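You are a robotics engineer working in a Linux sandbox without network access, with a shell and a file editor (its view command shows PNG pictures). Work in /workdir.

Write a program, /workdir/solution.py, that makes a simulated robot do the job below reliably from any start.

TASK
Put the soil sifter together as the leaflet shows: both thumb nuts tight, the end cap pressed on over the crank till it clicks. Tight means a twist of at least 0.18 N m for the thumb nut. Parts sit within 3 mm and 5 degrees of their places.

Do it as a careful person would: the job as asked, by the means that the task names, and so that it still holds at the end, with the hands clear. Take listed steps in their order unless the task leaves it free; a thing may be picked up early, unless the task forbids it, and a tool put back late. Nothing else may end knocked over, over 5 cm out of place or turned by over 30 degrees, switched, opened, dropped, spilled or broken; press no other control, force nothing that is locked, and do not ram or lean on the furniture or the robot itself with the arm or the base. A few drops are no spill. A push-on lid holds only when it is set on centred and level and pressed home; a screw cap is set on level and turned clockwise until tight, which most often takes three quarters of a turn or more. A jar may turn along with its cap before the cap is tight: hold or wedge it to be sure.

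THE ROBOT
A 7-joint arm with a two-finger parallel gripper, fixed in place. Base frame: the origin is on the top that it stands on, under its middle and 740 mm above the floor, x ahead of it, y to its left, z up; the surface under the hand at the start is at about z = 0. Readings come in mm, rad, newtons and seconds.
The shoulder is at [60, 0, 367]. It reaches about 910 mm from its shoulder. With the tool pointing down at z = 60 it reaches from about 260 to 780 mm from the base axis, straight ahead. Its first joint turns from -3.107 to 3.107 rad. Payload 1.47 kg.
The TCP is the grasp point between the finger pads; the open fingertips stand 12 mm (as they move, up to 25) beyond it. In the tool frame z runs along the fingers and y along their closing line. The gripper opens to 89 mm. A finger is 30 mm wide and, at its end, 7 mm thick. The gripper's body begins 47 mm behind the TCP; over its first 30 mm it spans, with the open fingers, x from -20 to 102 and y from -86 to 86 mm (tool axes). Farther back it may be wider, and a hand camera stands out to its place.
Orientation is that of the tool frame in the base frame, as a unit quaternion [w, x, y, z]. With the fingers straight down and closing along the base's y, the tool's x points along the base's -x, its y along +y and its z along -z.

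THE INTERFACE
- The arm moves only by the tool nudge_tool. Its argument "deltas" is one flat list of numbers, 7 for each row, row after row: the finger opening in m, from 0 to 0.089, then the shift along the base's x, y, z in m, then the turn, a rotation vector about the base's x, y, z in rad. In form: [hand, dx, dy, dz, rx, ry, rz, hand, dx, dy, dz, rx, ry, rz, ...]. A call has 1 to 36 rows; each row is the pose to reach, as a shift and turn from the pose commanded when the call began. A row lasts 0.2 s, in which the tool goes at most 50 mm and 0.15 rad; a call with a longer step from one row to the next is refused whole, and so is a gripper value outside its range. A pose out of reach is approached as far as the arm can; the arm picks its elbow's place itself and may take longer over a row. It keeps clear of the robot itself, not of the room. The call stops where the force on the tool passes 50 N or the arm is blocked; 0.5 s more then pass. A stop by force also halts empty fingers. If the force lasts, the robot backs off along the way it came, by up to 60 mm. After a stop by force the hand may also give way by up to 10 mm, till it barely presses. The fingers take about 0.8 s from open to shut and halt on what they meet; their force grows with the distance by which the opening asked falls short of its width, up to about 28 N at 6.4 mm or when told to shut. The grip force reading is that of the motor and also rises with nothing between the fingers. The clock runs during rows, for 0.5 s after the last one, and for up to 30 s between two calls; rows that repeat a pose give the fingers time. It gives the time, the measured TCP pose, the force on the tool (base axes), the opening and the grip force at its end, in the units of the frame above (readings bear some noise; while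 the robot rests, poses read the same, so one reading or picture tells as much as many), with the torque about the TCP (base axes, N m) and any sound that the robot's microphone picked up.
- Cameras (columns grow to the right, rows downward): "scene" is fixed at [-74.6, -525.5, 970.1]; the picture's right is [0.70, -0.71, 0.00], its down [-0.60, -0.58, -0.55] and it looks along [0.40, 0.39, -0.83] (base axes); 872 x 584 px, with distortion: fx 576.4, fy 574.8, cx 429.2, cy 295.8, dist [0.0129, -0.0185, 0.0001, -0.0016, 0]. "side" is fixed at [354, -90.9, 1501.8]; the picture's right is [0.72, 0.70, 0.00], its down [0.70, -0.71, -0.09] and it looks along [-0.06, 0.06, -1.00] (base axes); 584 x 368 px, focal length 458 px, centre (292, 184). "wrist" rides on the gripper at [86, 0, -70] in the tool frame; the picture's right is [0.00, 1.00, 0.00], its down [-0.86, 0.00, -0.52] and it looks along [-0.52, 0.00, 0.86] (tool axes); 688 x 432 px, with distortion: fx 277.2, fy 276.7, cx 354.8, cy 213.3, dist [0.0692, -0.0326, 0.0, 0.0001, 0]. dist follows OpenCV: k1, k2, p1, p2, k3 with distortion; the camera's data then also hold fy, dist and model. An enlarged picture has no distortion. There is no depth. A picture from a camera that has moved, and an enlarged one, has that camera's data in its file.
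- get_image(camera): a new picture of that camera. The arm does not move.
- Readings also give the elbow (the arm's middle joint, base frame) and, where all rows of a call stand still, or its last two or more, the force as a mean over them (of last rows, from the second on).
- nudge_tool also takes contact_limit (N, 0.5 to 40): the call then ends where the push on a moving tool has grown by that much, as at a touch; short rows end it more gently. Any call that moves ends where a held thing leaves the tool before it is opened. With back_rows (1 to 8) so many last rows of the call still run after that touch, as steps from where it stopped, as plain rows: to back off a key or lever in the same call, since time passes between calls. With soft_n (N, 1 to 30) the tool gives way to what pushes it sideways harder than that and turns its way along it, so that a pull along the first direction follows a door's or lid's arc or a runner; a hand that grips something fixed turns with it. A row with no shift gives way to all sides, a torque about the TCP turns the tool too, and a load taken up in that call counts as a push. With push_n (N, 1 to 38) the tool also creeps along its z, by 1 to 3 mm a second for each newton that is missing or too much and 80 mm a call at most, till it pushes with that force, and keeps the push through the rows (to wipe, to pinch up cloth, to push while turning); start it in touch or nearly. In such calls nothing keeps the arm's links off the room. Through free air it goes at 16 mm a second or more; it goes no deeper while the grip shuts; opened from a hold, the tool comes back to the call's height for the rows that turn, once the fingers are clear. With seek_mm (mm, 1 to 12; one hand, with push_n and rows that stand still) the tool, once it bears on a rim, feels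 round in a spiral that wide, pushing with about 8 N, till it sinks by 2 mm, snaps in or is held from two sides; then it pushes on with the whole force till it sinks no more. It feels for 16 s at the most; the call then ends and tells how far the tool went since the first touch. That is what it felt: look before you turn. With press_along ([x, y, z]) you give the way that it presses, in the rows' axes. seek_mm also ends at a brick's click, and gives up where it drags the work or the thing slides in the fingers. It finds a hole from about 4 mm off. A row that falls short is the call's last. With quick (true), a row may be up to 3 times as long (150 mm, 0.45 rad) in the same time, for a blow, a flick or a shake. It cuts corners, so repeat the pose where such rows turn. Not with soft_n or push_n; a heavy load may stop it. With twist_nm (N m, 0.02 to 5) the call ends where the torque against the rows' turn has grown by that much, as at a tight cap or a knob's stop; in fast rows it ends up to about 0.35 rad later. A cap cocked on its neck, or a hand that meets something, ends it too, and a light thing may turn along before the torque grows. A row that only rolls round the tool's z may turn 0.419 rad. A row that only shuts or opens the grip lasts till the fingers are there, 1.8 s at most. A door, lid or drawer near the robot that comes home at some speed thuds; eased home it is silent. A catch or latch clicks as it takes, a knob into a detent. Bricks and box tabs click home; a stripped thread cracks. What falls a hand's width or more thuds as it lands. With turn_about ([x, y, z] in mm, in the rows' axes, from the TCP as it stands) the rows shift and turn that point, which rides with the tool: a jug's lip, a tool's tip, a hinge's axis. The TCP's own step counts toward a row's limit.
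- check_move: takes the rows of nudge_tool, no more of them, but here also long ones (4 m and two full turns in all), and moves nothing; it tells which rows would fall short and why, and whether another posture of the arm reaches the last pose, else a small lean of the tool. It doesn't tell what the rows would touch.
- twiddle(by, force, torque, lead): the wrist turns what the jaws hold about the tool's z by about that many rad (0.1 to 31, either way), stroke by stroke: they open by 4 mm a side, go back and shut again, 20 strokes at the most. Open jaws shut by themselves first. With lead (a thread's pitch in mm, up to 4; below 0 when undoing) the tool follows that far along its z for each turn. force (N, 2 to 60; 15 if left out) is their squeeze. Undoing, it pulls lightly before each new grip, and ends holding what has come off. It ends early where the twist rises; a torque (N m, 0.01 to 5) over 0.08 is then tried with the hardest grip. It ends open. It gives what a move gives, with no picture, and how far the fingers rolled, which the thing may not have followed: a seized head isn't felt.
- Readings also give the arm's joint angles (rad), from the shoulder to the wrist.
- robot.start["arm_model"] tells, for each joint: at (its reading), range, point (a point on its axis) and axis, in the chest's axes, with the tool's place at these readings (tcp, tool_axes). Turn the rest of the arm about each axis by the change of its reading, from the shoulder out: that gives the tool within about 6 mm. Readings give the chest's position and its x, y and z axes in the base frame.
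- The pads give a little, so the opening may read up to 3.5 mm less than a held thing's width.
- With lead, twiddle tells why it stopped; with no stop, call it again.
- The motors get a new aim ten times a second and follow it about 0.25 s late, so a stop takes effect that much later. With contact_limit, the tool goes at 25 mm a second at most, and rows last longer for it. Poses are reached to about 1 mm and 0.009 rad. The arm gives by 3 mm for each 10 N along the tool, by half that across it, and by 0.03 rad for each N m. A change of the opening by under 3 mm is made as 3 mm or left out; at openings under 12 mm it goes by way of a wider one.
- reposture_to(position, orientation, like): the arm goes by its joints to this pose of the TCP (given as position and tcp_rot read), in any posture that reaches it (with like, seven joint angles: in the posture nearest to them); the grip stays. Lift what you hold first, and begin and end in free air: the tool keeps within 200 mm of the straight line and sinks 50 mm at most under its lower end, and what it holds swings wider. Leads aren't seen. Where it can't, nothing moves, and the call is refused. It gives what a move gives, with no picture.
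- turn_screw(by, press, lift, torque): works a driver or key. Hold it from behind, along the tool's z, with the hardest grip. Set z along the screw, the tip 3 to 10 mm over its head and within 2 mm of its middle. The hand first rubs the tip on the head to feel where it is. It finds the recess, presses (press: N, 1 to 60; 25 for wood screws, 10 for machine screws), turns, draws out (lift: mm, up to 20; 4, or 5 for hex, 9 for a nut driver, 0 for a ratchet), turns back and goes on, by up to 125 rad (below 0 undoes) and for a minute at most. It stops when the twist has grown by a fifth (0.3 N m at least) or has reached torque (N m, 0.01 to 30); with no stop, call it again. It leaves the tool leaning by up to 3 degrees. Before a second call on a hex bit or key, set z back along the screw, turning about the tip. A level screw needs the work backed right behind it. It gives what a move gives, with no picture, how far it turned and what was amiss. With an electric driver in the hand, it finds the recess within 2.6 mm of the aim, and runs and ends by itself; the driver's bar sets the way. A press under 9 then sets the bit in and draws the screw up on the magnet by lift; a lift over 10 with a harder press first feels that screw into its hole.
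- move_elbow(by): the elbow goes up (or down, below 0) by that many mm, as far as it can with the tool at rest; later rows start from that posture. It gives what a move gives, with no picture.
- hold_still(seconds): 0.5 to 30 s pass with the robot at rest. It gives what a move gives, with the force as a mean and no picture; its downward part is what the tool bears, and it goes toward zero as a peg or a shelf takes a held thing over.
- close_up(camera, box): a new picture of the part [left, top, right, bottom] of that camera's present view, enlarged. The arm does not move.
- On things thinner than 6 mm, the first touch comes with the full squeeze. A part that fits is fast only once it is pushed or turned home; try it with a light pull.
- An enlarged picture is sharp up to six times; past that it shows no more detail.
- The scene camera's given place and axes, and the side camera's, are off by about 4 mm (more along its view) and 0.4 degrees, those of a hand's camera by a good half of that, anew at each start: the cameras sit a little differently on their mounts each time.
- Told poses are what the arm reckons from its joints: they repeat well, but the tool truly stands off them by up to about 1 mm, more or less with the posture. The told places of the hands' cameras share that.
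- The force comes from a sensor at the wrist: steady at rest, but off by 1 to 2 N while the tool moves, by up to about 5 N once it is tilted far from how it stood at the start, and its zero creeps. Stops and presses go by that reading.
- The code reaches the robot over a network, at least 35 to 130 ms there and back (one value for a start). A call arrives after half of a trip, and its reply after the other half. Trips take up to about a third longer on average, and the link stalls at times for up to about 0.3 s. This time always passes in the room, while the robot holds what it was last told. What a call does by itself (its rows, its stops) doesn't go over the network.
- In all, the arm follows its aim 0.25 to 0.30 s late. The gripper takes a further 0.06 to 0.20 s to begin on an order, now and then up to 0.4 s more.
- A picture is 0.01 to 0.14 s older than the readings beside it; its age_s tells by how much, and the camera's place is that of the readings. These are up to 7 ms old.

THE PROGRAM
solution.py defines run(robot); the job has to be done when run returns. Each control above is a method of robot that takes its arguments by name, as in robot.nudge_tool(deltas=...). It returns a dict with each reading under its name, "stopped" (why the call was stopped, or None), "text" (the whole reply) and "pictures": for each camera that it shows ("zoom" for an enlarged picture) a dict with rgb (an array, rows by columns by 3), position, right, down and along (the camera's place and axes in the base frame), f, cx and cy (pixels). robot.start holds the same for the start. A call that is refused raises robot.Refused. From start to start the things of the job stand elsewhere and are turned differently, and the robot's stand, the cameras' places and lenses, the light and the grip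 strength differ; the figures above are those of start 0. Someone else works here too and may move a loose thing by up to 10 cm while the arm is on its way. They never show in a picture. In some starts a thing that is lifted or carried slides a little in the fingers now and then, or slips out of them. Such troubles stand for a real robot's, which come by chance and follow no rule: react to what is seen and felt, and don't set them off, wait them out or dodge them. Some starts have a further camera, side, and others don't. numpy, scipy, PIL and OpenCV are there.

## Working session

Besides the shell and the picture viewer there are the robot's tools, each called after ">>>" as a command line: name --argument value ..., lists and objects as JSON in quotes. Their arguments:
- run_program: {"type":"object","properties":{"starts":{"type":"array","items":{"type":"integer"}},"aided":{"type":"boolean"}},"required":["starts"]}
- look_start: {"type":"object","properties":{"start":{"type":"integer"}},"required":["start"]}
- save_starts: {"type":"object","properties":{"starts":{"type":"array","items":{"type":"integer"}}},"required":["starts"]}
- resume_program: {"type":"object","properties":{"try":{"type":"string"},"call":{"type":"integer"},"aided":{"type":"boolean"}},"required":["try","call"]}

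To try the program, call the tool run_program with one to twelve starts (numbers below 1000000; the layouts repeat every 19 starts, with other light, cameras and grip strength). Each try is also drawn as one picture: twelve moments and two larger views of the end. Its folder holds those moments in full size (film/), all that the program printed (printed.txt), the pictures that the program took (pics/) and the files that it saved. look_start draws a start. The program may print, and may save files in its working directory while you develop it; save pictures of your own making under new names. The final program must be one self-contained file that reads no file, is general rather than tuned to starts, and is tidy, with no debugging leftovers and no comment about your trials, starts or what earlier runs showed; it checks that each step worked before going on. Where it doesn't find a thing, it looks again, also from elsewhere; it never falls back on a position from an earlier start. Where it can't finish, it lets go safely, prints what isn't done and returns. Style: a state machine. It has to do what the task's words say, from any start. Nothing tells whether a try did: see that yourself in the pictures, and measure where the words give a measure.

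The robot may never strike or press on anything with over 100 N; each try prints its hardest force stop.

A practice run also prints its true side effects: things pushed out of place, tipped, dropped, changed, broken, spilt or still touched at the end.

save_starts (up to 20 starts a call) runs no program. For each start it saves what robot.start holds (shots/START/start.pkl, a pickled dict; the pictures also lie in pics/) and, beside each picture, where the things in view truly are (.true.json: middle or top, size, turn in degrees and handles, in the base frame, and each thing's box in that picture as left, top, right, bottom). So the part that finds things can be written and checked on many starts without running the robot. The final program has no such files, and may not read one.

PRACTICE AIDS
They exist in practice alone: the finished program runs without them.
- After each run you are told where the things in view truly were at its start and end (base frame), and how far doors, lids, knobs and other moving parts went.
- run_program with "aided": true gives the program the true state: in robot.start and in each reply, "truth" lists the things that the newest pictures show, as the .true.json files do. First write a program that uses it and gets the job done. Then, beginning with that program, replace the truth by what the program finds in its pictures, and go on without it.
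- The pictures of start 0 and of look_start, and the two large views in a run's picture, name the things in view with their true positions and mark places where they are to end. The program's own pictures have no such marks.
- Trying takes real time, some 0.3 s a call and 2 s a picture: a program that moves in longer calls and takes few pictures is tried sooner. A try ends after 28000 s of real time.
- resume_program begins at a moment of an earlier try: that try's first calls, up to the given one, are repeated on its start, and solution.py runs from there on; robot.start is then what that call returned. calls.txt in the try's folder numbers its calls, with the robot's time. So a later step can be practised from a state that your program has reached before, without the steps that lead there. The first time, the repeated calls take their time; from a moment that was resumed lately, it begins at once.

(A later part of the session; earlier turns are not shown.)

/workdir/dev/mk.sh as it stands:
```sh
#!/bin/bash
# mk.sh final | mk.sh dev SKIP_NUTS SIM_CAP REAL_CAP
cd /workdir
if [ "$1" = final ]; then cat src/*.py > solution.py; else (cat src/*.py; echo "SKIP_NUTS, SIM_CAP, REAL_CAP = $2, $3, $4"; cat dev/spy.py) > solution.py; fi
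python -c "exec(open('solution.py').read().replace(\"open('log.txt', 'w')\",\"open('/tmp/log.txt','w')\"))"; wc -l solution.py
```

```bash
cd /workdir && cat src/d_arm.py src/h_bench.py
```

```text
# ---------------------------------------------------------------- the robot's own shape

SHOULDER = np.array([60.0, 0.0, 367.0])
UPPER_ARM = np.array([52.5, 0.0, 293.0])
FOREARM = np.array([-77.5, 0.0, 342.5])
WRIST_TO_TCP = np.array([-76.0, 0.0, 246.8])
FLANGE = np.diag([-1.0, -1.0, 1.0])
JOINT_LOW = np.array([-3.054, -2.024, -3.054, -0.052, -3.054, -1.658, -3.054])
JOINT_HIGH = np.array([3.054, 2.059, 3.054, 3.159, 3.054, 3.106, 3.054])
PEDESTAL = [box((-142, 142), (-134, 218), (62, 100)), tube(0, 110, (0, 62)), tube(0, 36, (100, 1300), -106, 171)]
COLUMN = [tube(0, 64, (100, 300), 60), tube(0, 92, (270, 430), 60)]
TABLE = box((-3000, 3000), (-3000, 3000), (-500, 0))
FULL_OPENING = 89.0
PAD_HALF = 15.5


def fingertip(opening):
    """How far the fingertips stand beyond the TCP."""
    return math.sqrt(55 ** 2 - ((opening - 18) / 2) ** 2) - 30.6


def lattice(xs, ys, zs, radius=0.0):
    return [(x, y, z, radius) for x in xs for y in ys for z in zs]


@functools.lru_cache(64)
def finger_balls(opening):
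    tip, balls = fingertip(opening), []
    for side in (-1, 1):
        inner = side * opening / 2
        balls += lattice(np.linspace(-PAD_HALF, PAD_HALF, 8), (inner, inner + 7.5 * side), tip - np.linspace(0, 41, 10))
        balls += lattice((-5, 0, 5), (inner + 10 * side,), tip - np.arange(13, 42, 5), 4.5)
        balls += lattice((-7, 7), (inner + 7 * side,), (tip - 50,), 11)
    return np.array(balls)


@functools.lru_cache(64)
def palm_balls(opening):
    tip, balls = fingertip(opening), []
    knuckle = np.array([66 + 0.36 * (opening - 30), tip - 71 - 0.17 * (opening - 30)])
    for side in (-1, 1):
        for far in (np.array([opening / 2 + 12, tip - 46]), np.array([45, -88])):
            balls += [(0, side * y, z, 10) for y, z in np.linspace(knuckle - (7, 0), far, 4)]
    balls += lattice((-3, 16), np.linspace(-36, 36, 5), (-64,), 17)
    balls += lattice((3,), (-22, 0, 22), (-88, -112, -136), 38) + lattice((0,), (-10, 0), (-168,), 46)
    balls += lattice((-45,), (-8, 8), (-93, -111), 17)
    balls += [(93, 0, -84, 22), (72, 0, -102, 9), (60, 0, -111, 9), (48, 0, -120, 9)]
    return np.array(balls)


def hand_balls(opening):
    return np.vstack([finger_balls(opening), palm_balls(opening)])


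def link_frames(q):
    upper = about_z(q[..., 0]) @ about_y(q[..., 1]) @ about_z(q[..., 2])
    fore = upper @ about_y(q[..., 3])
    wrist = fore @ about_z(q[..., 4]) @ about_y(q[..., 5])
    elbow_at = SHOULDER + upper @ UPPER_ARM
    return upper, fore, wrist, elbow_at, elbow_at + fore @ FOREARM


def tool_pose(q):
    _, _, wrist, _, wrist_at = link_frames(q)
    return pose(wrist @ about_z(q[6]) @ FLANGE, wrist_at + wrist @ WRIST_TO_TCP)


def link_balls(q):
    """Balls round the elbow, the forearm and the wrist, for one posture or many."""
    upper, fore, wrist, elbow_at, wrist_at = link_frames(q)
    spots = [(elbow_at - 110 * upper[..., 2], 75), (elbow_at, 85), (elbow_at + fore @ (-77.5, 0, 90), 60),
             (elbow_at + fore @ (-77.5, 0, 170), 58), (elbow_at + fore @ (-77.5, 0, 255), 62), (wrist_at, 66),
             (wrist_at + wrist @ (-76, 0, 0), 56), (wrist_at + wrist @ (-76, 0, 50), 44)]
    return np.stack([np.concatenate([at, np.full(at.shape[:-1] + (1,), size)], -1) for at, size in spots], -2)


def postures(tool, margin=0.08):
    """All postures that reach a tool pose, sampled over the last joint."""
    q7 = np.linspace(JOINT_LOW[6], JOINT_HIGH[6], 120)
    wrist = tool[:3, :3] @ FLANGE @ about_z(-q7)
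    span = tool[:3, 3] - wrist @ WRIST_TO_TCP - SHOULDER
    bend = ((span ** 2).sum(1) - UPPER_ARM @ UPPER_ARM - FOREARM @ FOREARM) / (2 * norm(UPPER_ARM) * norm(FOREARM))
    q4 = np.arccos(np.clip(bend, -1, 1)) + angle_between(UPPER_ARM, FOREARM)
    in_fore = about_y(-q4) @ UPPER_ARM + FOREARM
    in_wrist = np.einsum("nji,nj->ni", wrist, span)
    sine = -in_wrist[:, 1] / in_fore[:, 0]
    real = (np.abs(bend) < 0.985) & (np.abs(sine) < 1)
    q7, q4, wrist, in_fore, in_wrist, sine = (a[real] for a in (q7, q4, wrist, in_fore, in_wrist, sine))
    found = []
    for q5 in (np.arcsin(sine), wrap(PI - np.arcsin(sine))):
        q6 = wrap(np.arctan2(in_fore[:, 0] * np.cos(q5), in_fore[:, 2]) - np.arctan2(in_wrist[:, 0], in_wrist[:, 2]))
        upper = wrist @ about_y(-q6) @ about_z(-q5) @ about_y(-q4)
        for sign in (1, -1):
            q1 = np.arctan2(sign * upper[:, 1, 2], sign * upper[:, 0, 2])
            q3 = np.arctan2(sign * upper[:, 2, 1], -sign * upper[:, 2, 0])
            found.append(np.stack([q1, sign * np.arccos(np.clip(upper[:, 2, 2], -1, 1)), q3, q4, q5, q6, q7], 1))
    found = np.concatenate(found)
    return found[joint_room(found) > margin]


def joint_room(q):
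    return np.minimum(q - JOINT_LOW, JOINT_HIGH - q).min(-1)


def awkwardness(q):
    """Low for a high elbow, untwisted links, joints far from their ends, and a wrist far from the shoulder's housing."""
    _, _, wrist, elbow_at, wrist_at = link_frames(q)
    housing = SHOULDER + about_z(q[..., 0]) @ (-20, 60, 10)
    near = np.min([np.linalg.norm(wrist_at + wrist @ at - housing, axis=-1) for at in ((0, 0, 0), (-76, 0, 0), (-76, 0, 127))], 0)
    room = np.minimum(q - JOINT_LOW, JOINT_HIGH - q)
    ends = (np.maximum(0, np.array([0.5, 0.5, 0.5, 0.25, 0.5, 0.4, 0.8]) - room) ** 2).sum(-1)
    twist = q[..., 2] ** 2 + q[..., 4] ** 2 + 16 * np.minimum(0, q[..., 1] + 0.6) ** 2
    return (660 - elbow_at[..., 2]) / 120 + 0.25 * twist + 10 * ends + np.maximum(0, 195 - near) / 10


def follow(q, goal):
    """The postures along a straight tool path from q, or None where a joint would meet its end."""
    begin, q, trail = tool_pose(q), np.array(q, float), []
    distance, angle = gap(begin, goal)
    for share in np.linspace(0, 1, 2 + int(max(distance / 30, angle / 0.2)))[1:]:
        aim = blend(begin, goal, share)
        for _ in range(10):
            upper, fore, wrist, elbow_at, wrist_at = link_frames(q)
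            tcp = wrist_at + wrist @ WRIST_TO_TCP
            error = np.r_[(aim[:3, 3] - tcp) / 300, turn_vector(aim[:3, :3] @ (wrist @ about_z(q[6]) @ FLANGE).T)]
            if norm(error) < 2e-3:
                break
            axes = np.array([Z, about_z(q[0])[:, 1], upper[:, 2], upper[:, 1], fore[:, 2], wrist[:, 1], wrist[:, 2]])
            levers = tcp - np.array([SHOULDER, SHOULDER, SHOULDER, elbow_at, wrist_at, wrist_at, tcp])
            jacobian = np.vstack([np.cross(axes, levers).T / 300, axes.T])
            step = jacobian.T @ np.linalg.solve(jacobian @ jacobian.T + 1e-4 * np.eye(6), error)
            q = q + step * min(1.0, 0.3 / np.abs(step).max())
        if norm(error) > 1e-2 or joint_room(q) < 0.03:
            return None
        trail.append(q)
    return np.array(trail)


def course(begin, goal, rise, bulge, laps):
    """Tool poses that lead up from begin, round the robot's column and down to goal."""
    def polar(tool):
        outward = tool[:3, 3] - SHOULDER
        return heading(outward), norm(outward[:2]), pose(about_z(-heading(outward)) @ tool[:3, :3])

    (from_angle, from_radius, from_rot), (to_angle, to_radius, to_rot) = polar(begin), polar(goal)
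    heights = [begin[2, 3], goal[2, 3]] if rise is None else [max(begin[2, 3], goal[2, 3]) + rise] * 2
    swell = bulge * (330 - (from_radius + to_radius) / 2)
    twist = norm(turn_vector(to_rot[:3, :3] @ from_rot[:3, :3].T) + 2 * PI * laps * Z)
    length = abs(to_angle - from_angle) * 400 + abs(to_radius - from_radius) + 2 * abs(swell) + np.ptp(heights)
    over = []
    for share in np.linspace(0, 1, 5 + int(max(length / 45, twist / 0.25))):
        angle = from_angle + share * (to_angle - from_angle)
        radius = from_radius + share * (to_radius - from_radius) + swell * math.sin(PI * share)
        at = SHOULDER * (1, 1, 0) + radius * direction(angle) + np.interp(share, (0, 1), heights) * Z
        over.append(pose(about_z(angle + 2 * PI * laps * share) @ blend(from_rot, to_rot, share)[:3, :3], at))

    def straight(a, b):
        return [blend(a, b, share) for share in np.linspace(0, 1, 2 + int(gap(a, b)[0] / 35))[1:]]

    return straight(begin, over[0]) + over[1:] + straight(over[-1], goal)


class Planner:
    """Finds postures and joint paths that keep the arm, the hand and its load off given solids."""

    def __init__(self, solids, opening=FULL_OPENING, load=None):
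        self.solids, self.loaded = solids + PEDESTAL + COLUMN, load is not None
        self.balls = np.vstack([hand_balls(opening), load]) if self.loaded else hand_balls(opening)

    def hand_gap(self, tool):
        return float(clearance(carry(tool, self.balls), self.solids))

    def link_gap(self, q):
        return clearance(link_balls(q), self.solids)

    def choices(self, tool):
        """The clear postures at a tool pose, and what each costs."""
        found = postures(tool)
        if not len(found):
            return found, np.zeros(0)
        room = self.link_gap(found)
        cost = awkwardness(found) + np.maximum(0, 40 - room) / 25
        good = (room > 6) & (cost < 12)
        return found[good], cost[good]

    def best(self, found, cost, visits):
        """The cheapest of some postures from which straight moves lead through the poses in visits."""
        tried = []
        for index in np.argsort(cost):
            if len(tried) > 5 or not np.isfinite(cost[index]):
                break
            if all(np.abs(found[index] - other).max() > 0.3 for other in tried):
                if self.reaches(found[index], visits):
                    return index
                tried.append(found[index])
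        return None

    def reaches(self, q, visits):
        for tool in visits:
            trail = follow(q, tool)
            if trail is None or self.link_gap(trail).min() < 2:
                return False
            q = trail[-1]
        return True

    def effort(self, tool, visits=()):
        """How awkward the best posture at a tool pose is; infinite where there is none."""
        found, cost = self.choices(tool)
        index = self.best(found, cost, visits)
        return math.inf if index is None else float(cost[index])

    def clear(self, tools, ends):
        """Whether the hand keeps its distance; near a tight end of the way it may be as tight."""
        for tool in sorted(tools, key=lambda tool: tool[2, 3]):
            need = min([20.0] + [room - 1.5 + 0.1 * gap(tool, end)[0] for end, room in ends])
            if self.hand_gap(tool) < need:
                return False
        return True

    def thread(self, q, tools, visits, ends, shunned):
        """The cheapest chain of postures through tool poses, and its cost; those like the shunned ones cost more.

        The wrist may flip over on the way, and an upright upper arm may spin about itself.
        """
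        layers, links, total = [q[None]], [], np.zeros(1)
        for tool in tools:
            found, cost = self.choices(tool)
            cost = cost + 8 * (np.abs(found[:, None] - shunned)[..., :6].max(-1) < 0.45).any(-1)
            steps = np.abs(found[:, None] - layers[-1])
            flip = (found[:, 5, None] * layers[-1][:, 5] < 0) & (steps[..., :4].max(-1) < 0.9) & (self.hand_gap(tool) > 45)
            sway = np.clip(3 * (np.abs(found[:, 1, None]) + np.abs(layers[-1][:, 1])), 0.35, 1)
            stride = np.maximum(sway * steps[..., [0, 2]].max(-1), steps[..., [1, 3, 4, 5, 6]].max(-1))
            toll = np.where(stride < 0.7, 0, np.where(flip, 1 + 2 * steps[..., 5], np.inf))
            ahead = total + toll + np.sqrt((steps ** 2).sum(-1))
            live = np.isfinite(ahead).any(1)
            if not live.any():
                return None, math.inf
            links.append(ahead[live].argmin(1))
            layers.append(found[live])
            total = ahead[live].min(1) + 0.04 * cost[live]
        weight = 2.5 if self.loaded else 5.0
        total = total + weight * (cost[live] - cost.min())
        index = self.best(layers[-1], total, visits)
        if index is None:
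            return None, math.inf
        chain, price = [layers[-1][index]], total[index]
        for layer, link in zip(layers[-2::-1], links[::-1]):
            index = link[index]
            pieces = np.linspace(chain[-1], layer[index], 2 + int(np.abs(layer[index] - chain[-1]).max() / 0.7))
            if len(pieces) > 2 and not all(self.direct(a, b, ends) for a, b in zip(pieces, pieces[1:])):
                return None, math.inf
            chain += list(pieces[1:])
        return chain[::-1], price

    def direct(self, a, b, ends):
        """Whether one move of the joints from a to b is clear and keeps near the straight line."""
        line = np.linspace(a, b, 3 + int(np.abs(b - a).max() / 0.07))
        tools = [tool_pose(q) for q in line]
        at = np.array([tool[:3, 3] for tool in tools])
        lean = np.array([math.acos(np.clip(-tool[2, 2], -1, 1)) for tool in tools])
        if (np.linalg.norm(at - np.linspace(at[0], at[-1], len(at)), axis=1).max() > 130
                or at[:, 2].min() < at[[0, -1], 2].min() - 30
                or lean.max() > lean[[0, -1]].max() + (0.2 if self.loaded else 0.6)):
            return False
        room = self.link_gap(line)
        return room.min() >= min(10.0, room[[0, -1]].min() - 2) and self.clear(tools[1:-1], ends)

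    def shortened(self, chain, ends):
        way, index = [], 0
        while index < len(chain) - 1:
            ahead = len(chain) - 1
            while ahead > index + 1 and not self.direct(chain[index], chain[ahead], ends):
                ahead -= 1 + (ahead - index) // 6
            way.append(chain[ahead])
            index = ahead
        return way

    def ways(self, q, goal, visits, shunned):
        """Yields clear ways to a tool pose, as lists of postures, the easiest first."""
        begin = tool_pose(q)
        ends = [(tool, self.hand_gap(tool)) for tool in (begin, goal)]
        found = []
        for toll, (rise, bulge) in enumerate(itertools.product((None, 0, 40, 90, 160, 250), (0, 1, 1.6))):
            for laps in (0, -1, 1):
                tools = course(begin, goal, rise, bulge, laps)
                if all(price > 0.25 * (len(tools) + toll) + 2 for price, _ in found) and self.clear(tools[:-1], ends):
                    chain, price = self.thread(q, tools, visits, ends, shunned)
                    if chain is not None:
                        found.append((price + 0.25 * toll, chain))
            found.sort(key=lambda way: way[0])
            while found and (found[0][0] < 7 + toll or toll == 17):
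                yield self.shortened(found.pop(0)[1], ends)


class Arm:
    """The robot's controls, in poses rather than rows."""

    def __init__(self, robot):
        self.robot = robot
        self.grip = min(FULL_OPENING, robot.start["opening"])
        self.offset, self.heard, self.shunned = np.zeros(3), "", np.zeros((0, 7))
        self.note(robot.start)

    def note(self, reading):
        self.tool, self.q = shift(*self.offset) @ reading_pose(reading), np.array(reading["joint angles"])
< truncated lines 308-375 >
...r q in way:
                    self.reposture(q)
                return True
            except self.robot.Refused:
                continue
        return False


# ---------------------------------------------------------------- what is known of the table

ROBOT_SCREEN = (block((-142, 142), (-134, 218), (0, 100)) + lathe([(0, 100), (70, 100), (70, 300), (0, 300)], 12, 60)).bare()
KEEP_OUT = [box((206, 600), (-3000, 3000), (0, 2000)), box((-2000, 600), (-1000, -630), (0, 2000)), tube(0, 135, (0, 600), 108, 555)]
LOW_AIR = box((-3000, 3000), (-3000, 3000), (0, 25))
GOOD_FIT = 0.58
BEARING = 123.0


class Part:
    """One part of the sifter, with its seat and some heights of its origin in the stand's frame.

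    It is aimed at its mate from the height hover, led over to its own seat at the height threaded,
    and stops by itself at the height rest. play is the step in which it feels for its way in. It is
    let go bias mm toward the knob, against the lean that the crank's weight gives the shaft.
    """

    def __init__(self, kind, seat, hover, mate=None, threaded=None, rest=None, play=1.0, bias=0.0):
        self.kind, self.seat, self.hover, self.mate = kind, seat, hover, mate
        self.threaded, self.rest, self.play, self.bias = threaded, rest or seat[2, 3], play, bias
        self.place = self.sits = self.near = None
        self.doubt, self.done, self.setbacks, self.failed = 0.0, False, 0, []

    def somewhere(self, near, doubt):
        """Notes that the part lies loose within some distance of a point."""
        self.place, self.sits, self.done, self.near, self.doubt = None, None, False, near, doubt


def parts_list():
    """The leaflet's steps. The stand's x runs along the bridge, and its y points to the crank's knob."""
    drum = Part(DRUM, shift(0, 0, 58) @ spin(PI), 152, bias=0.8)
    paddle = Part(PADDLE, shift(0, 0, 78), 152, drum)
    return [drum, Part(MESH, shift(0, 0, 71), 152, drum), paddle, Part(BRIDGE, shift(0, 0, 118), 182, paddle, 143, play=0.8, bias=-0.4),
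            Part(NUT, shift(-STUD, 0, 128), 158, rest=135), Part(NUT, shift(STUD, 0, 128), 158, rest=135),
            Part(CRANK, shift(0, 0, 137) @ spin(PI / 2), 180, paddle, 141, play=0.5, bias=-1.3),
            Part(CAP, shift(0, 0, 155), 184, paddle, 159.5, 156.3)]


class Bench:
    """Where the fixtures, the stand and the parts are thought to be."""

    def __init__(self):
        self.stand = self.leaflet = None
        self.boards, self.parts = [], parts_list()

    def part(self, kind):
        return next(part for part in self.parts if part.kind is kind)

    def whereabouts(self, part):
        return part.near if part.sits is None else apply(self.stand @ part.sits, part.kind.middle)

    def placed(self, but=None):
        """The stand and the parts that were seen from near, as kinds and poses."""
        parts = [(part.kind, part.place if part.sits is None else self.stand @ part.sits) for part in self.parts if part is not but]
        return [(STAND, self.stand)] + [entry for entry in parts if entry[1] is not None]

    def ground(self):
        return [TABLE] + [kind.solids[0].moved(place) for kind, place in self.boards]

    def walls(self):
        """The leaflet, and the room behind it and far to its sides, which the arm keeps out of."""
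        return [solid.moved(self.leaflet) for solid in LEAFLET.solids + KEEP_OUT]

    def things(self, but=None):
        solids = self.walls() + [solid.moved(place) for kind, place in self.boards for solid in kind.solids[1:]]
        solids += [solid.moved(place) for kind, place in self.placed(but) for solid in kind.solids]
        for part in self.parts:
            if part is not but and part.place is None and part.sits is None and part.near is not None:
                solids.append(tube(0, part.kind.radius + 10, (0, 25 + part.kind.corners[:, 2].max()), *part.near[:2]))
        return solids

    def planner(self, opening, but=None, load=None):
        return Planner([TABLE, LOW_AIR] + self.things(but), opening, load)

    def screens(self, point, but=None):
        """The surfaces near a point that may hide something there."""
        near = [kind.shape.moved(place).bare() for kind, place in self.placed(but) if norm((place[:3, 3] - point)[:2]) < 120 + kind.radius]
        return sum(near, ROBOT_SCREEN)

    def within(self, points):
        """Which points lie in the working area."""
        local = apply(inverse(self.leaflet), points)
        return (local[..., 0] < 200) & (local[..., 0] > -480) & (np.abs(local[..., 1]) < 625)


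def range_from(points, point):
    return np.linalg.norm((points - point)[..., :2], axis=-1)


class Scout:
    """Finds the fixtures and the parts with the hand camera."""

    def __init__(self, arm, eye, bench):
        self.arm, self.eye, self.bench = arm, eye, bench
        self.cast = self.overview = None

    def sweep(self, planner):
        """Wide pictures from high up, all round the robot's front."""
        views, side = [], math.copysign(PI / 2, self.arm.q[6])
        for outward in np.linspace(-1.5, 1.5, 6):
            station = self.eye.station(SHOULDER * (1, 1, 0) + 360 * direction(outward), 510, outward - side, 0, 0.35)
            if self.arm.travel(planner, station):
                views.append(self.eye.shoot())
        if len(views) < 3:
            raise Setback("could not look round")
        return views

    def look(self, point, radius, count, but=None, earlier=()):
        """Pictures of a ball of the room from several directions."""
        views, planner = list(earlier), self.bench.planner(self.arm.opening)
        for _ in range(count):
            views.append(self.eye.visit(planner, point, radius, views, self.bench.things(but)))
        return views

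    def find_stand(self, views, middle, half):
        found = guesses(STAND, views, self.cast, middle, half, ROBOT_SCREEN, lambda points: range_from(points, middle) < half, (0,))
        place, score = locate(STAND, views, [place for _, place in found[:6]], ROBOT_SCREEN)
        if score < 0.5:
            raise Setback("the stand is not to be seen")
        return pose(about_z(heading(place[:3, 0])), place[:3, 3] * (1, 1, 0))

    def find_fixtures(self, views):
        """Finds the boards on either side of the stand, and the leaflet behind them."""
        bench, boards = self.bench, []
        middle, screen = bench.stand[:3, 3], ROBOT_SCREEN + STAND.shape.moved(bench.stand)

        def beside(points):
            apart = [range_from(points, board[:3, 3]) > 450 for board in boards]
            return np.all([range_from(points, middle) > 200, range_from(points, middle) < 440] + apart, 0)

        for _ in BOARDS:
            boards.append(guesses(BOARDS[0], views, self.cast, middle, 620, ROBOT_SCREEN, beside, (0,))[0][1])
        boards.sort(key=lambda board: -heading(board[:3, 3] - SHOULDER))
        ahead = heading(boards[0][:3, 3] - boards[1][:3, 3]) - PI / 2
        boards = [board @ spin(PI / 2 * round(wrap(ahead - heading(board[:3, 0])) / (PI / 2))) for board in boards]
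        bench.boards = [(kind, fit(kind.shape, board, views, (20, 10, 5, 3), (30, 30, 0.3, 0.002, 0.002, 0.3), screen)[0])
                        for kind, board in zip(BOARDS, boards)]
        between = pose(about_z(ahead), np.mean([place[:3, 3] for _, place in bench.boards], 0))
        tries = [between @ shift(x, y) @ spin(angle) for x in (175, 205) for y in (-25, 0, 25) for angle in (-0.03, 0.03)]
        fits = [fit(LEAFLET.shape, place, views, (24, 12, 6, 3), (40, 40, 0.3, 0.003, 0.003, 0.1), screen, 200) for place in tries]
        bench.leaflet, score = max(fits, key=lambda result: result[1])
        if score < 0.4:
            raise Setback("the leaflet is not to be seen")

    def survey(self):
        """Finds the stand and the fixtures, calibrates the camera on the stand, and notes where the parts seem to lie."""
        bench = self.bench
        views = self.sweep(Planner([box((-3000, 3000), (-3000, 3000), (0, 300))]) if bench.leaflet is None else bench.planner(FULL_OPENING))
        self.cast, self.overview = colour_cast(views), views
        bench.stand = self.find_stand(views, 300 * X, 700)
        self.find_fixtures(views)
        for part in bench.parts:
            part.somewhere(self.spot(part, views, bench.stand[:3, 3], 700, []), 15)
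        close = self.look(apply(bench.stand, STAND.middle), STAND.radius + 20, 3)
        bench.stand, self.eye.mount = calibrate(STAND.shape, self.find_stand(close, bench.stand[:3, 3], 260), close + views, self.eye.mount)
        self.find_fixtures(views)

    def allowed(self, part, middle, radius, shunned):
        """A test for the points at which a part may be: not where its twin is, nor where it was sought in vain."""
        twins = [self.bench.whereabouts(other) for other in self.bench.parts if other.kind is part.kind and other is not part]
        barred = [(point, 22) for point in twins if point is not None]
        barred += [(point, part.kind.radius / 2 + 20 + radius / 12) for point in shunned]
        return lambda points: np.all([self.bench.within(points), range_from(points, middle) < radius]
                                     + [range_from(points, point) > apart for point, apart in barred], 0)

    def candidates(self, part, views, middle, radius, shunned):
        """First guesses at a part's pose within a radius of a point, the best first."""
        bench, kind = self.bench, part.kind
        screen, grounds = ROBOT_SCREEN + LEAFLET.shape.moved(bench.leaflet).bare(), (0, BOARD_TOP, 21)
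        if radius < 300 and range_from(middle, bench.stand[:3, 3]) < 110 + radius and part.setbacks and kind is not BRIDGE:
            grounds += (58, 75, 128)
        else:
            screen += STAND.shape.moved(bench.stand).bare()
        grounds = grounds if radius < 300 else (15 if kind is BRIDGE else 5,)
        allowed = self.allowed(part, middle, radius, shunned)
        return guesses(kind, views, self.cast, middle, radius + kind.radius / 2 + 35, screen, allowed, grounds)

    def spot(self, part, views, middle, radius, shunned):
        """The likeliest point for a part in some pictures, or None."""
        contrast, place = self.candidates(part, views, middle, radius, shunned)[0]
        return apply(place, part.kind.middle) if contrast > 0.1 else None

    def inspect(self, part, point):
        """Looks at a point from near, and notes the part's pose if it is there."""
        kind = part.kind
        part.somewhere(point, 15)
        radius = kind.radius + (35 if kind is CRANK else 22)
        views = self.look(point, radius, 2, part)
        for last in (False, True):
            found = self.candidates(part, views, point, kind.radius / 2 + 25, [])
            if found[0][0] < 0.1:
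                break
            tries = [place for contrast, place in found if contrast > found[0][0] / 2]
            place, score = locate(kind, views, tries, self.bench.screens(point, part))
            if score > (GOOD_FIT if last else GOOD_FIT + 0.07):
                part.place, part.near = place, apply(place, kind.middle)
                return True
            if not last:
                views = self.look(apply(found[0][1], kind.middle), radius, 1, part, views)
        part.somewhere(None, 0)
        return False

    def try_spots(self, part, views, middle, radius, count, shunned):
        """Inspects the likeliest points for a part in some pictures, until it is found."""
        for _ in range(count):
            point = self.spot(part, views, middle, radius, shunned)
            if point is None:
                break
            if self.inspect(part, point):
                return True
            shunned = shunned + [point]
        return False

    def confirm(self, part):
        """Inspects a part where the survey showed it, or else at the next likeliest points."""
        near = part.near
        if not self.inspect(part, near) and not self.try_spots(part, self.overview, self.bench.stand[:3, 3], 700, 2, [near]):
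            part.somewhere(near, 150)

    def search(self, part):
        """Looks for a loose part: where it is thought to be, round about there, and then all over the table."""
        near, middle = part.near, apply(self.bench.stand, STAND.middle)
        if near is not None:
            if part.doubt < 30 and self.inspect(part, near):
                return
            if self.try_spots(part, self.look(near, 150, 2, part), near, 170, 2, []):
                return
        if not self.try_spots(part, self.sweep(self.bench.planner(self.arm.opening)), middle, 700, 3 + part.setbacks, []):
            part.somewhere(middle if near is None else None, 150)
            raise Setback(f"the {part.kind.name} is not to be seen")

    def track_stand(self, views):
        """Fits the stand anew; false if it is not near where it was."""
        bench = self.bench
        level = pose(about_z(heading(bench.stand[:3, 0])), bench.stand[:3, 3] * (1, 1, 0))
        others = sum((kind.shape.moved(place).bare() for kind, place in bench.placed()[1:]), ROBOT_SCREEN)
        fits = [fit(STAND.shape, level, views, reaches, (10, 10, 1, 0.002, 0.002, 0.1), others)
                for reaches in ((2.5, 1.5), (6, 3, 1.5), (20, 10, 5, 3, 1.5))]
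        place, score = max(fits, key=lambda result: result[1] - min(0.08, 0.02 * gap(result[0], level)[0]))
        if score > 0.5:
            bench.stand = place
        return score > 0.5

    def review_stand(self):
        """Looks at the stand from two sides; if it was moved, finds it again and keeps to the same end of it."""
        bench = self.bench
        views = self.look(apply(bench.stand, STAND.middle), STAND.radius + 70, 2)
        if not self.track_stand(views):
            place = self.find_stand(views, bench.stand[:3, 3], 300)
            bench.stand = place if place[:3, 0] @ bench.stand[:3, 0] > 0 else place @ spin(PI)
            self.track_stand(views)

    def track_sitting(self, part, views, free=0.3):
        """Fits a part that was put in anew; gives the share of its edges that agree. The shaft may lean under the crank."""
        bench, tries = self.bench, [(0.0, part.sits)]
        if part.kind is NUT:
            tries += [(0.0, part.sits @ spin(angle)) for angle in (-PI / 18, PI / 18)]
        elif part.kind in (PADDLE, CRANK, CAP) and bench.part(CRANK).sits is not None:
            tries += [(abs(lean) / 4, shift(z=BEARING) @ pose(turn(-lean * X)) @ shift(z=-BEARING) @ part.sits)
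                      for lean in (-0.035, 0.035, 0.07, 0.11)]
        screens = bench.screens(bench.whereabouts(part), part)
        fits = [(toll, *fit(part.kind.shape, bench.stand @ sits, views, (4, 2, 1.2), (2, 2, free, 0.02, 0.02, 0.1), screens))
                for toll, sits in tries]
        _, place, score = max(fits, key=lambda result: result[2] - result[0])
        if score > 0.4:
            part.sits = inverse(bench.stand) @ place
        return score
```

```bash
cd /workdir && cat dev/spy.py && cat dev/stat1.py && cat dev/tr.py
```

```text
# ======== development only
def _install():
    import pickle, time, traceback, sys
    np.set_printoptions(precision=2, suppress=True, linewidth=200)
    G = globals(); T0 = time.time()
    NAMES = {'sifter stand': STAND, 'sifter drum': DRUM, 'blue mesh': MESH, 'red paddle': PADDLE, 'green bridge': BRIDGE, 'crank': CRANK, 'thumb nut': NUT, 'yellow end cap': CAP}
    MIDS = {STAND: (0, 0, 68), DRUM: (0, 0, 26), MESH: (0, 0, 10), PADDLE: (0, 0, 43), BRIDGE: (0, 0, 5), CRANK: (28, 0, 24), NUT: (0, 0, 8), CAP: (0, 0, 8)}
    S = dict(t=0, truth=[], n=0, depth=0, pics=0, job=None, calls=0)
    out = open('log.txt', 'w')
    def say(*a):
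        print(f"[{S['t']:6.1f} #{S['calls']}]", *a, file=out, flush=True)
    G['say'] = say
    class Spy:
        def __init__(s, r): s.r = r; s.start = r.start; s.Refused = r.Refused
        def __getattr__(s, k):
            def f(**a):
                if S['t'] > SIM_CAP or time.time() - T0 > REAL_CAP: raise RuntimeError('dev cap')
                try: r = getattr(s.r, k)(**a)
                except s.Refused as e:
                    say('   REFUSED', k, str(e)[:30], np.round(a.get('like', 0), 2)); raise
                S['t'] = r.get('t', S['t']); S['calls'] += 1
                if k == 'close_up': S['truth'] = r.get('truth', []); S['pics'] += 1
                if k == 'nudge_tool' and (r['stopped'] or r.get('heard') or S.get('verbose')):
                    say('     nudge', np.array(a['deltas'][-6:-3]) * 1000, np.array(a['deltas'][-3:]), 'pos', r['position'], 'F', r.get('mean force', r['ft_force']), 'Tz', r['wrist_torque'][2], 'open', r['opening'], (r['stopped'] or '')[:40 if 'limit' not in (r['stopped'] or '') else 99], r.get('heard', ''))
                elif r.get('stopped') or r.get('heard'): say('     ', k, r['position'], r['stopped'], r.get('heard', ''))
                if k == 'nudge_tool' and 'out of reach' in r['text']: say('     SHORT', r['position'], r['joint angles'])
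                return r
            return f
    def kind_of(shape):
        return next((k for k in MIDS if k.shape is shape), None)
    def versus(kind, P):
        c = apply(P, MIDS[kind]); ts = [t for t in S['truth'] if NAMES.get(t['name']) is kind]
        txt = f"at {c.round(1)} yaw {math.degrees(heading(P[:3,0])):.1f} tilt {math.degrees(tilt(P)):.1f}"
        if ts:
            t = min(ts, key=lambda t: norm(c - t['centre'])); txt += f" | err {(c - t['centre']).round(1)} true yaw {t['yaw']} tilt {t['tilt']}"
        return txt
    def draw(tag, views, shapes, others=None):
        for v in views:
            im = v.rgb[:, :, ::-1].copy()
            for sh in shapes:
                for u, w in v.project(v.outline(sh, others or Shape(), 500)[0]): cv2.circle(im, (int(u * 16), int(w * 16)), 12, (255, 0, 255), -1, cv2.LINE_AA, 4)
            S['n'] += 1; cv2.putText(im, f"{S['n']} {tag}", (4, 16), 0, 0.55, (0, 255, 255), 1, cv2.LINE_AA)
            cv2.imwrite(f"v{S['n']:03d}.jpg", im, [1, 85])
        return S['n']
    def wrap_fn(owner, name, after):
        f = G[name] if owner is None else getattr(owner, name)
        def g(*a, **k):
            t0 = time.process_time(); S['depth'] += 1
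            try: r = f(*a, **k)
            finally: S['depth'] -= 1
            after(r, time.process_time() - t0, *a, **k); return r
        G.__setitem__(name, g) if owner is None else setattr(owner, name, g)
    def a_locate(r, dt, kind, views, tries, others=None):
        n = draw(f'{kind.name} {r[1]:.2f}', views if len(views) < 4 else [], [kind.shape.moved(r[0])], others)
        say(f'  locate {kind.name} v{n} score {r[1]:.2f} {dt:.1f}s', versus(kind, r[0]))
    def a_fit(r, dt, shape, place, views, *a, **k):
        S['last'] = r; S.setdefault('fits', []).append(r)
        kind = kind_of(shape)
        if S['depth'] == 0 and kind is not None:
            n = draw(f'{kind.name} {r[1]:.2f}', views, [shape.moved(r[0])], a[2] if len(a) > 2 else None)
            say(f'  fit {kind.name} v{n} score {r[1]:.2f} moved {(r[0][:3,3]-place[:3,3]).round(1)}', versus(kind, r[0]))
    wrap_fn(None, 'fit', a_fit); wrap_fn(None, 'locate', a_locate)
    wrap_fn(None, 'guesses', lambda r, dt, kind, views, cast, middle, half, *a: say(f'  guess {kind.name} half {half:.0f} contrast {r[0][0]:.2f} at {apply(r[0][1], kind.middle).round(0)} {dt:.1f}s'))
    f0 = Job.regard_load
    def regard(self, *a):
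        before = self.grasp.tool.copy(); S['depth'] += 1; S['fits'] = []; view = None
        try:
            view = f0(self, *a); return view
        finally:
            S['depth'] -= 1; P = self.held(); d = inverse(self.grasp.tool) @ before
            if S['fits']:
                sc = max(r[1] for r in S['fits']); n = 0
                if view is not None:
                    hand = view.hand; view.hand = finger_shape(self.arm.opening).moved(view.tool); n = draw(f'held {sc:.2f}', [view], [self.part.kind.shape.moved(P)]); view.hand = hand
                say(f"  held v{n} score {S['fits'][0][1]:.2f}/{sc:.2f} slid {apply(d, (0,0,16)).round(1) - (0,0,16)} {np.degrees(turn_vector(d[:3,:3])).round(1)}", versus(self.part.kind, P))
    Job.regard_load = regard
    f5 = Scout.track_sitting
    def sitting(self, part, views, free=0.3):
        S['depth'] += 1; before = part.sits
        try: sc = f5(self, part, views, free)
        finally: S['depth'] -= 1
        P = self.bench.stand @ part.sits; n = draw(f'{part.kind.name} {sc:.2f}', views, [part.kind.shape.moved(P)], self.bench.screens(P[:3, 3], part))
        say(f'  fit {part.kind.name} v{n} score {sc:.2f} moved {(part.sits[:3,3]-before[:3,3]).round(1)}', versus(part.kind, P)); return sc
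    Scout.track_sitting = sitting
    f6 = Scout.track_stand
    def tstand(self, views):
        S['depth'] += 1; before = self.bench.stand; S['fits'] = []
        try: ok = f6(self, views)
        finally: S['depth'] -= 1
        P = self.bench.stand; n = draw('stand', views[-1:], [STAND.shape.moved(P)])
        say(f"  fit stand v{n} score {'/'.join(f'{r[1]:.2f}' for r in S['fits'])} n{len(views)} moved {(P[:3,3]-before[:3,3]).round(1)}", versus(STAND, P)); return ok
    Scout.track_stand = tstand
    f7 = Job.regrip
    def regrip(self, tool, sidestep):
        f = self.arm.force; r = f7(self, tool, sidestep)
        say('    regrip', 'F end', f, 'side', sidestep[:2], 'pos', self.arm.tool[:3, 3], 'F shut', self.arm.force); return r
    Job.regrip = regrip
    f1 = Job.final_twist
    def twist(self, zero):
        S['verbose'] = True; say('  final twist, zero', zero); r = f1(self, zero); S['verbose'] = False; say('  ->', r); return r
    Job.final_twist = twist
    if SKIP_NUTS:
        def quick_nut(self):
            self.part.seat = shift(z=7) @ self.part.seat; return self.release
        Job.tighten = quick_nut
    f2 = Job.feel_down
    def feel(self, aim, beyond):
        try: return f2(self, aim, beyond)
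        finally: say('  felt down: off', (self.held()[:3, 3] - aim[:3, 3]).round(1))
    Job.feel_down = feel
    f3 = Holds.grasps
    def grasps(self):
        t0 = time.process_time()
        for g, slide in f3(self):
            T = self.part.place @ g.tool
            say(f'  grasp direct {g.direct} w {g.width} open {g.opening} lean {math.degrees(angle_between(T[:3,2],-Z)):.0f} cam {T[:3,0].round(2)} at {T[:3,3].round(0)} slide {slide} {time.process_time()-t0:.1f}s')
            yield g, slide
    Holds.grasps = grasps
    f4 = Arm.travel
    def travel(self, planner, goal, visits=()):
        t0 = time.process_time(); r = f4(self, planner, goal, visits)
        if not r or time.process_time() - t0 > 3: say(f'  travel {r} to {goal[:3,3].round(0)} {time.process_time()-t0:.1f}s')
        return r
    Arm.travel = travel
    for name in 'survey take_stock find pick set_down insert tighten press release check recover give_up finish straighten review'.split():
        if hasattr(Job, name):
            def mk(f, name):
                def g(self):
                    say(name.upper(), self.part.kind.name if self.part else '', 'q', self.arm.q.round(1), f'real {time.time()-T0:.0f}'); S['job'] = self; S['verbose'] = name in ('straighten',)
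                    try: r = f(self)
                    except (ValueError, IndexError):
                        traceback.print_exc(file=out); print('EXC', traceback.format_exc()[-300:]); raise
                    except Setback as e:
                        say('SETBACK', e); print(f"{S['t']:.0f} setback:", e); raise
                    if name in ('straighten', 'check') and self.part.kind in (CAP, CRANK):
                        if name == 'check': self.eye.shoot(apply(self.bench.stand, STAND.middle + 40 * Z), STAND.radius)
                        say('  TRUTH', ' '.join(f"{t['name'].split()[-1]} {[int(c) for c in t['centre']]} y{t['yaw']:.0f} t{t['tilt']}" for t in S['truth'] if NAMES.get(t['name']) in (STAND, DRUM, PADDLE, BRIDGE, CRANK, CAP)), 'drum', self.bench.parts[0].sits[:2, 3].round(1))
                    if name == 'check': say('  sits', (self.part.sits[:3, 3] - self.part.seat[:3, 3]).round(1), f'tilt {math.degrees(tilt(self.part.sits)):.1f}')
                    return r
                return g
            setattr(Job, name, mk(getattr(Job, name), name))
    run0 = run
    def run1(robot):
        try: run0(Spy(robot))
        except Exception:
            traceback.print_exc(file=out); out.flush(); print(traceback.format_exc()[-600:])
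    G['run'] = run1
_install()
import re,glob,sys,numpy as np
rows={}
for f in sorted(glob.glob(f'/workdir/runs/{sys.argv[1]}_start*/log.txt')):
    state=''; n=0
    for l in open(f):
        m=re.match(r'\[.*?\] ([A-Z_]+) ([a-z ]*?) q',l)
        if m: state=m.group(1)+' '+m.group(2); n={}
        m=re.search(r'(fit|held) ?([a-z ]*?) ?v\d+ score ([\d.]+).*err \[(.*?)\]',l)
        if m and state:
            k=m.group(2) or 'held'; n[k]=n.get(k,0)+1
            e=np.array([float(x) for x in m.group(4).split()])
            rows.setdefault((state,k,min(n[k],3)),[]).append((float(m.group(3)),np.hypot(e[0],e[1]),abs(e[2])))
for k,v in sorted(rows.items()):
    if k[0].startswith(('INSERT','CHECK','STRAI')):
        v=np.array(v); print(k,len(v),'score %.2f..%.2f'%(v[:,0].min(),np.median(v[:,0])),'xy med %.1f max %.1f'%(np.median(v[:,1]),v[:,1].max()),'z max %.1f'%v[:,2].max())
import json,glob,sys
def truth(s):
    out={}
    for f in glob.glob(f'/workdir/shots/{s}/pics/*.true.json'):
        for t in json.load(open(f))['things']: out[(t['name'],tuple(t['centre']))]=t
    return list(out.values())
if __name__=='__main__':
    for s in sys.argv[1:]:
        print('start',s)
        for t in sorted(truth(s),key=lambda t:t['name']): print('  ',t['name'],t['centre'],t['yaw'],t['tilt'])
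```

```bash
cd /workdir && dev/mk.sh dev False 2400 4500 && cp -r src dev/src_028
```

```text
2272 solution.py
```

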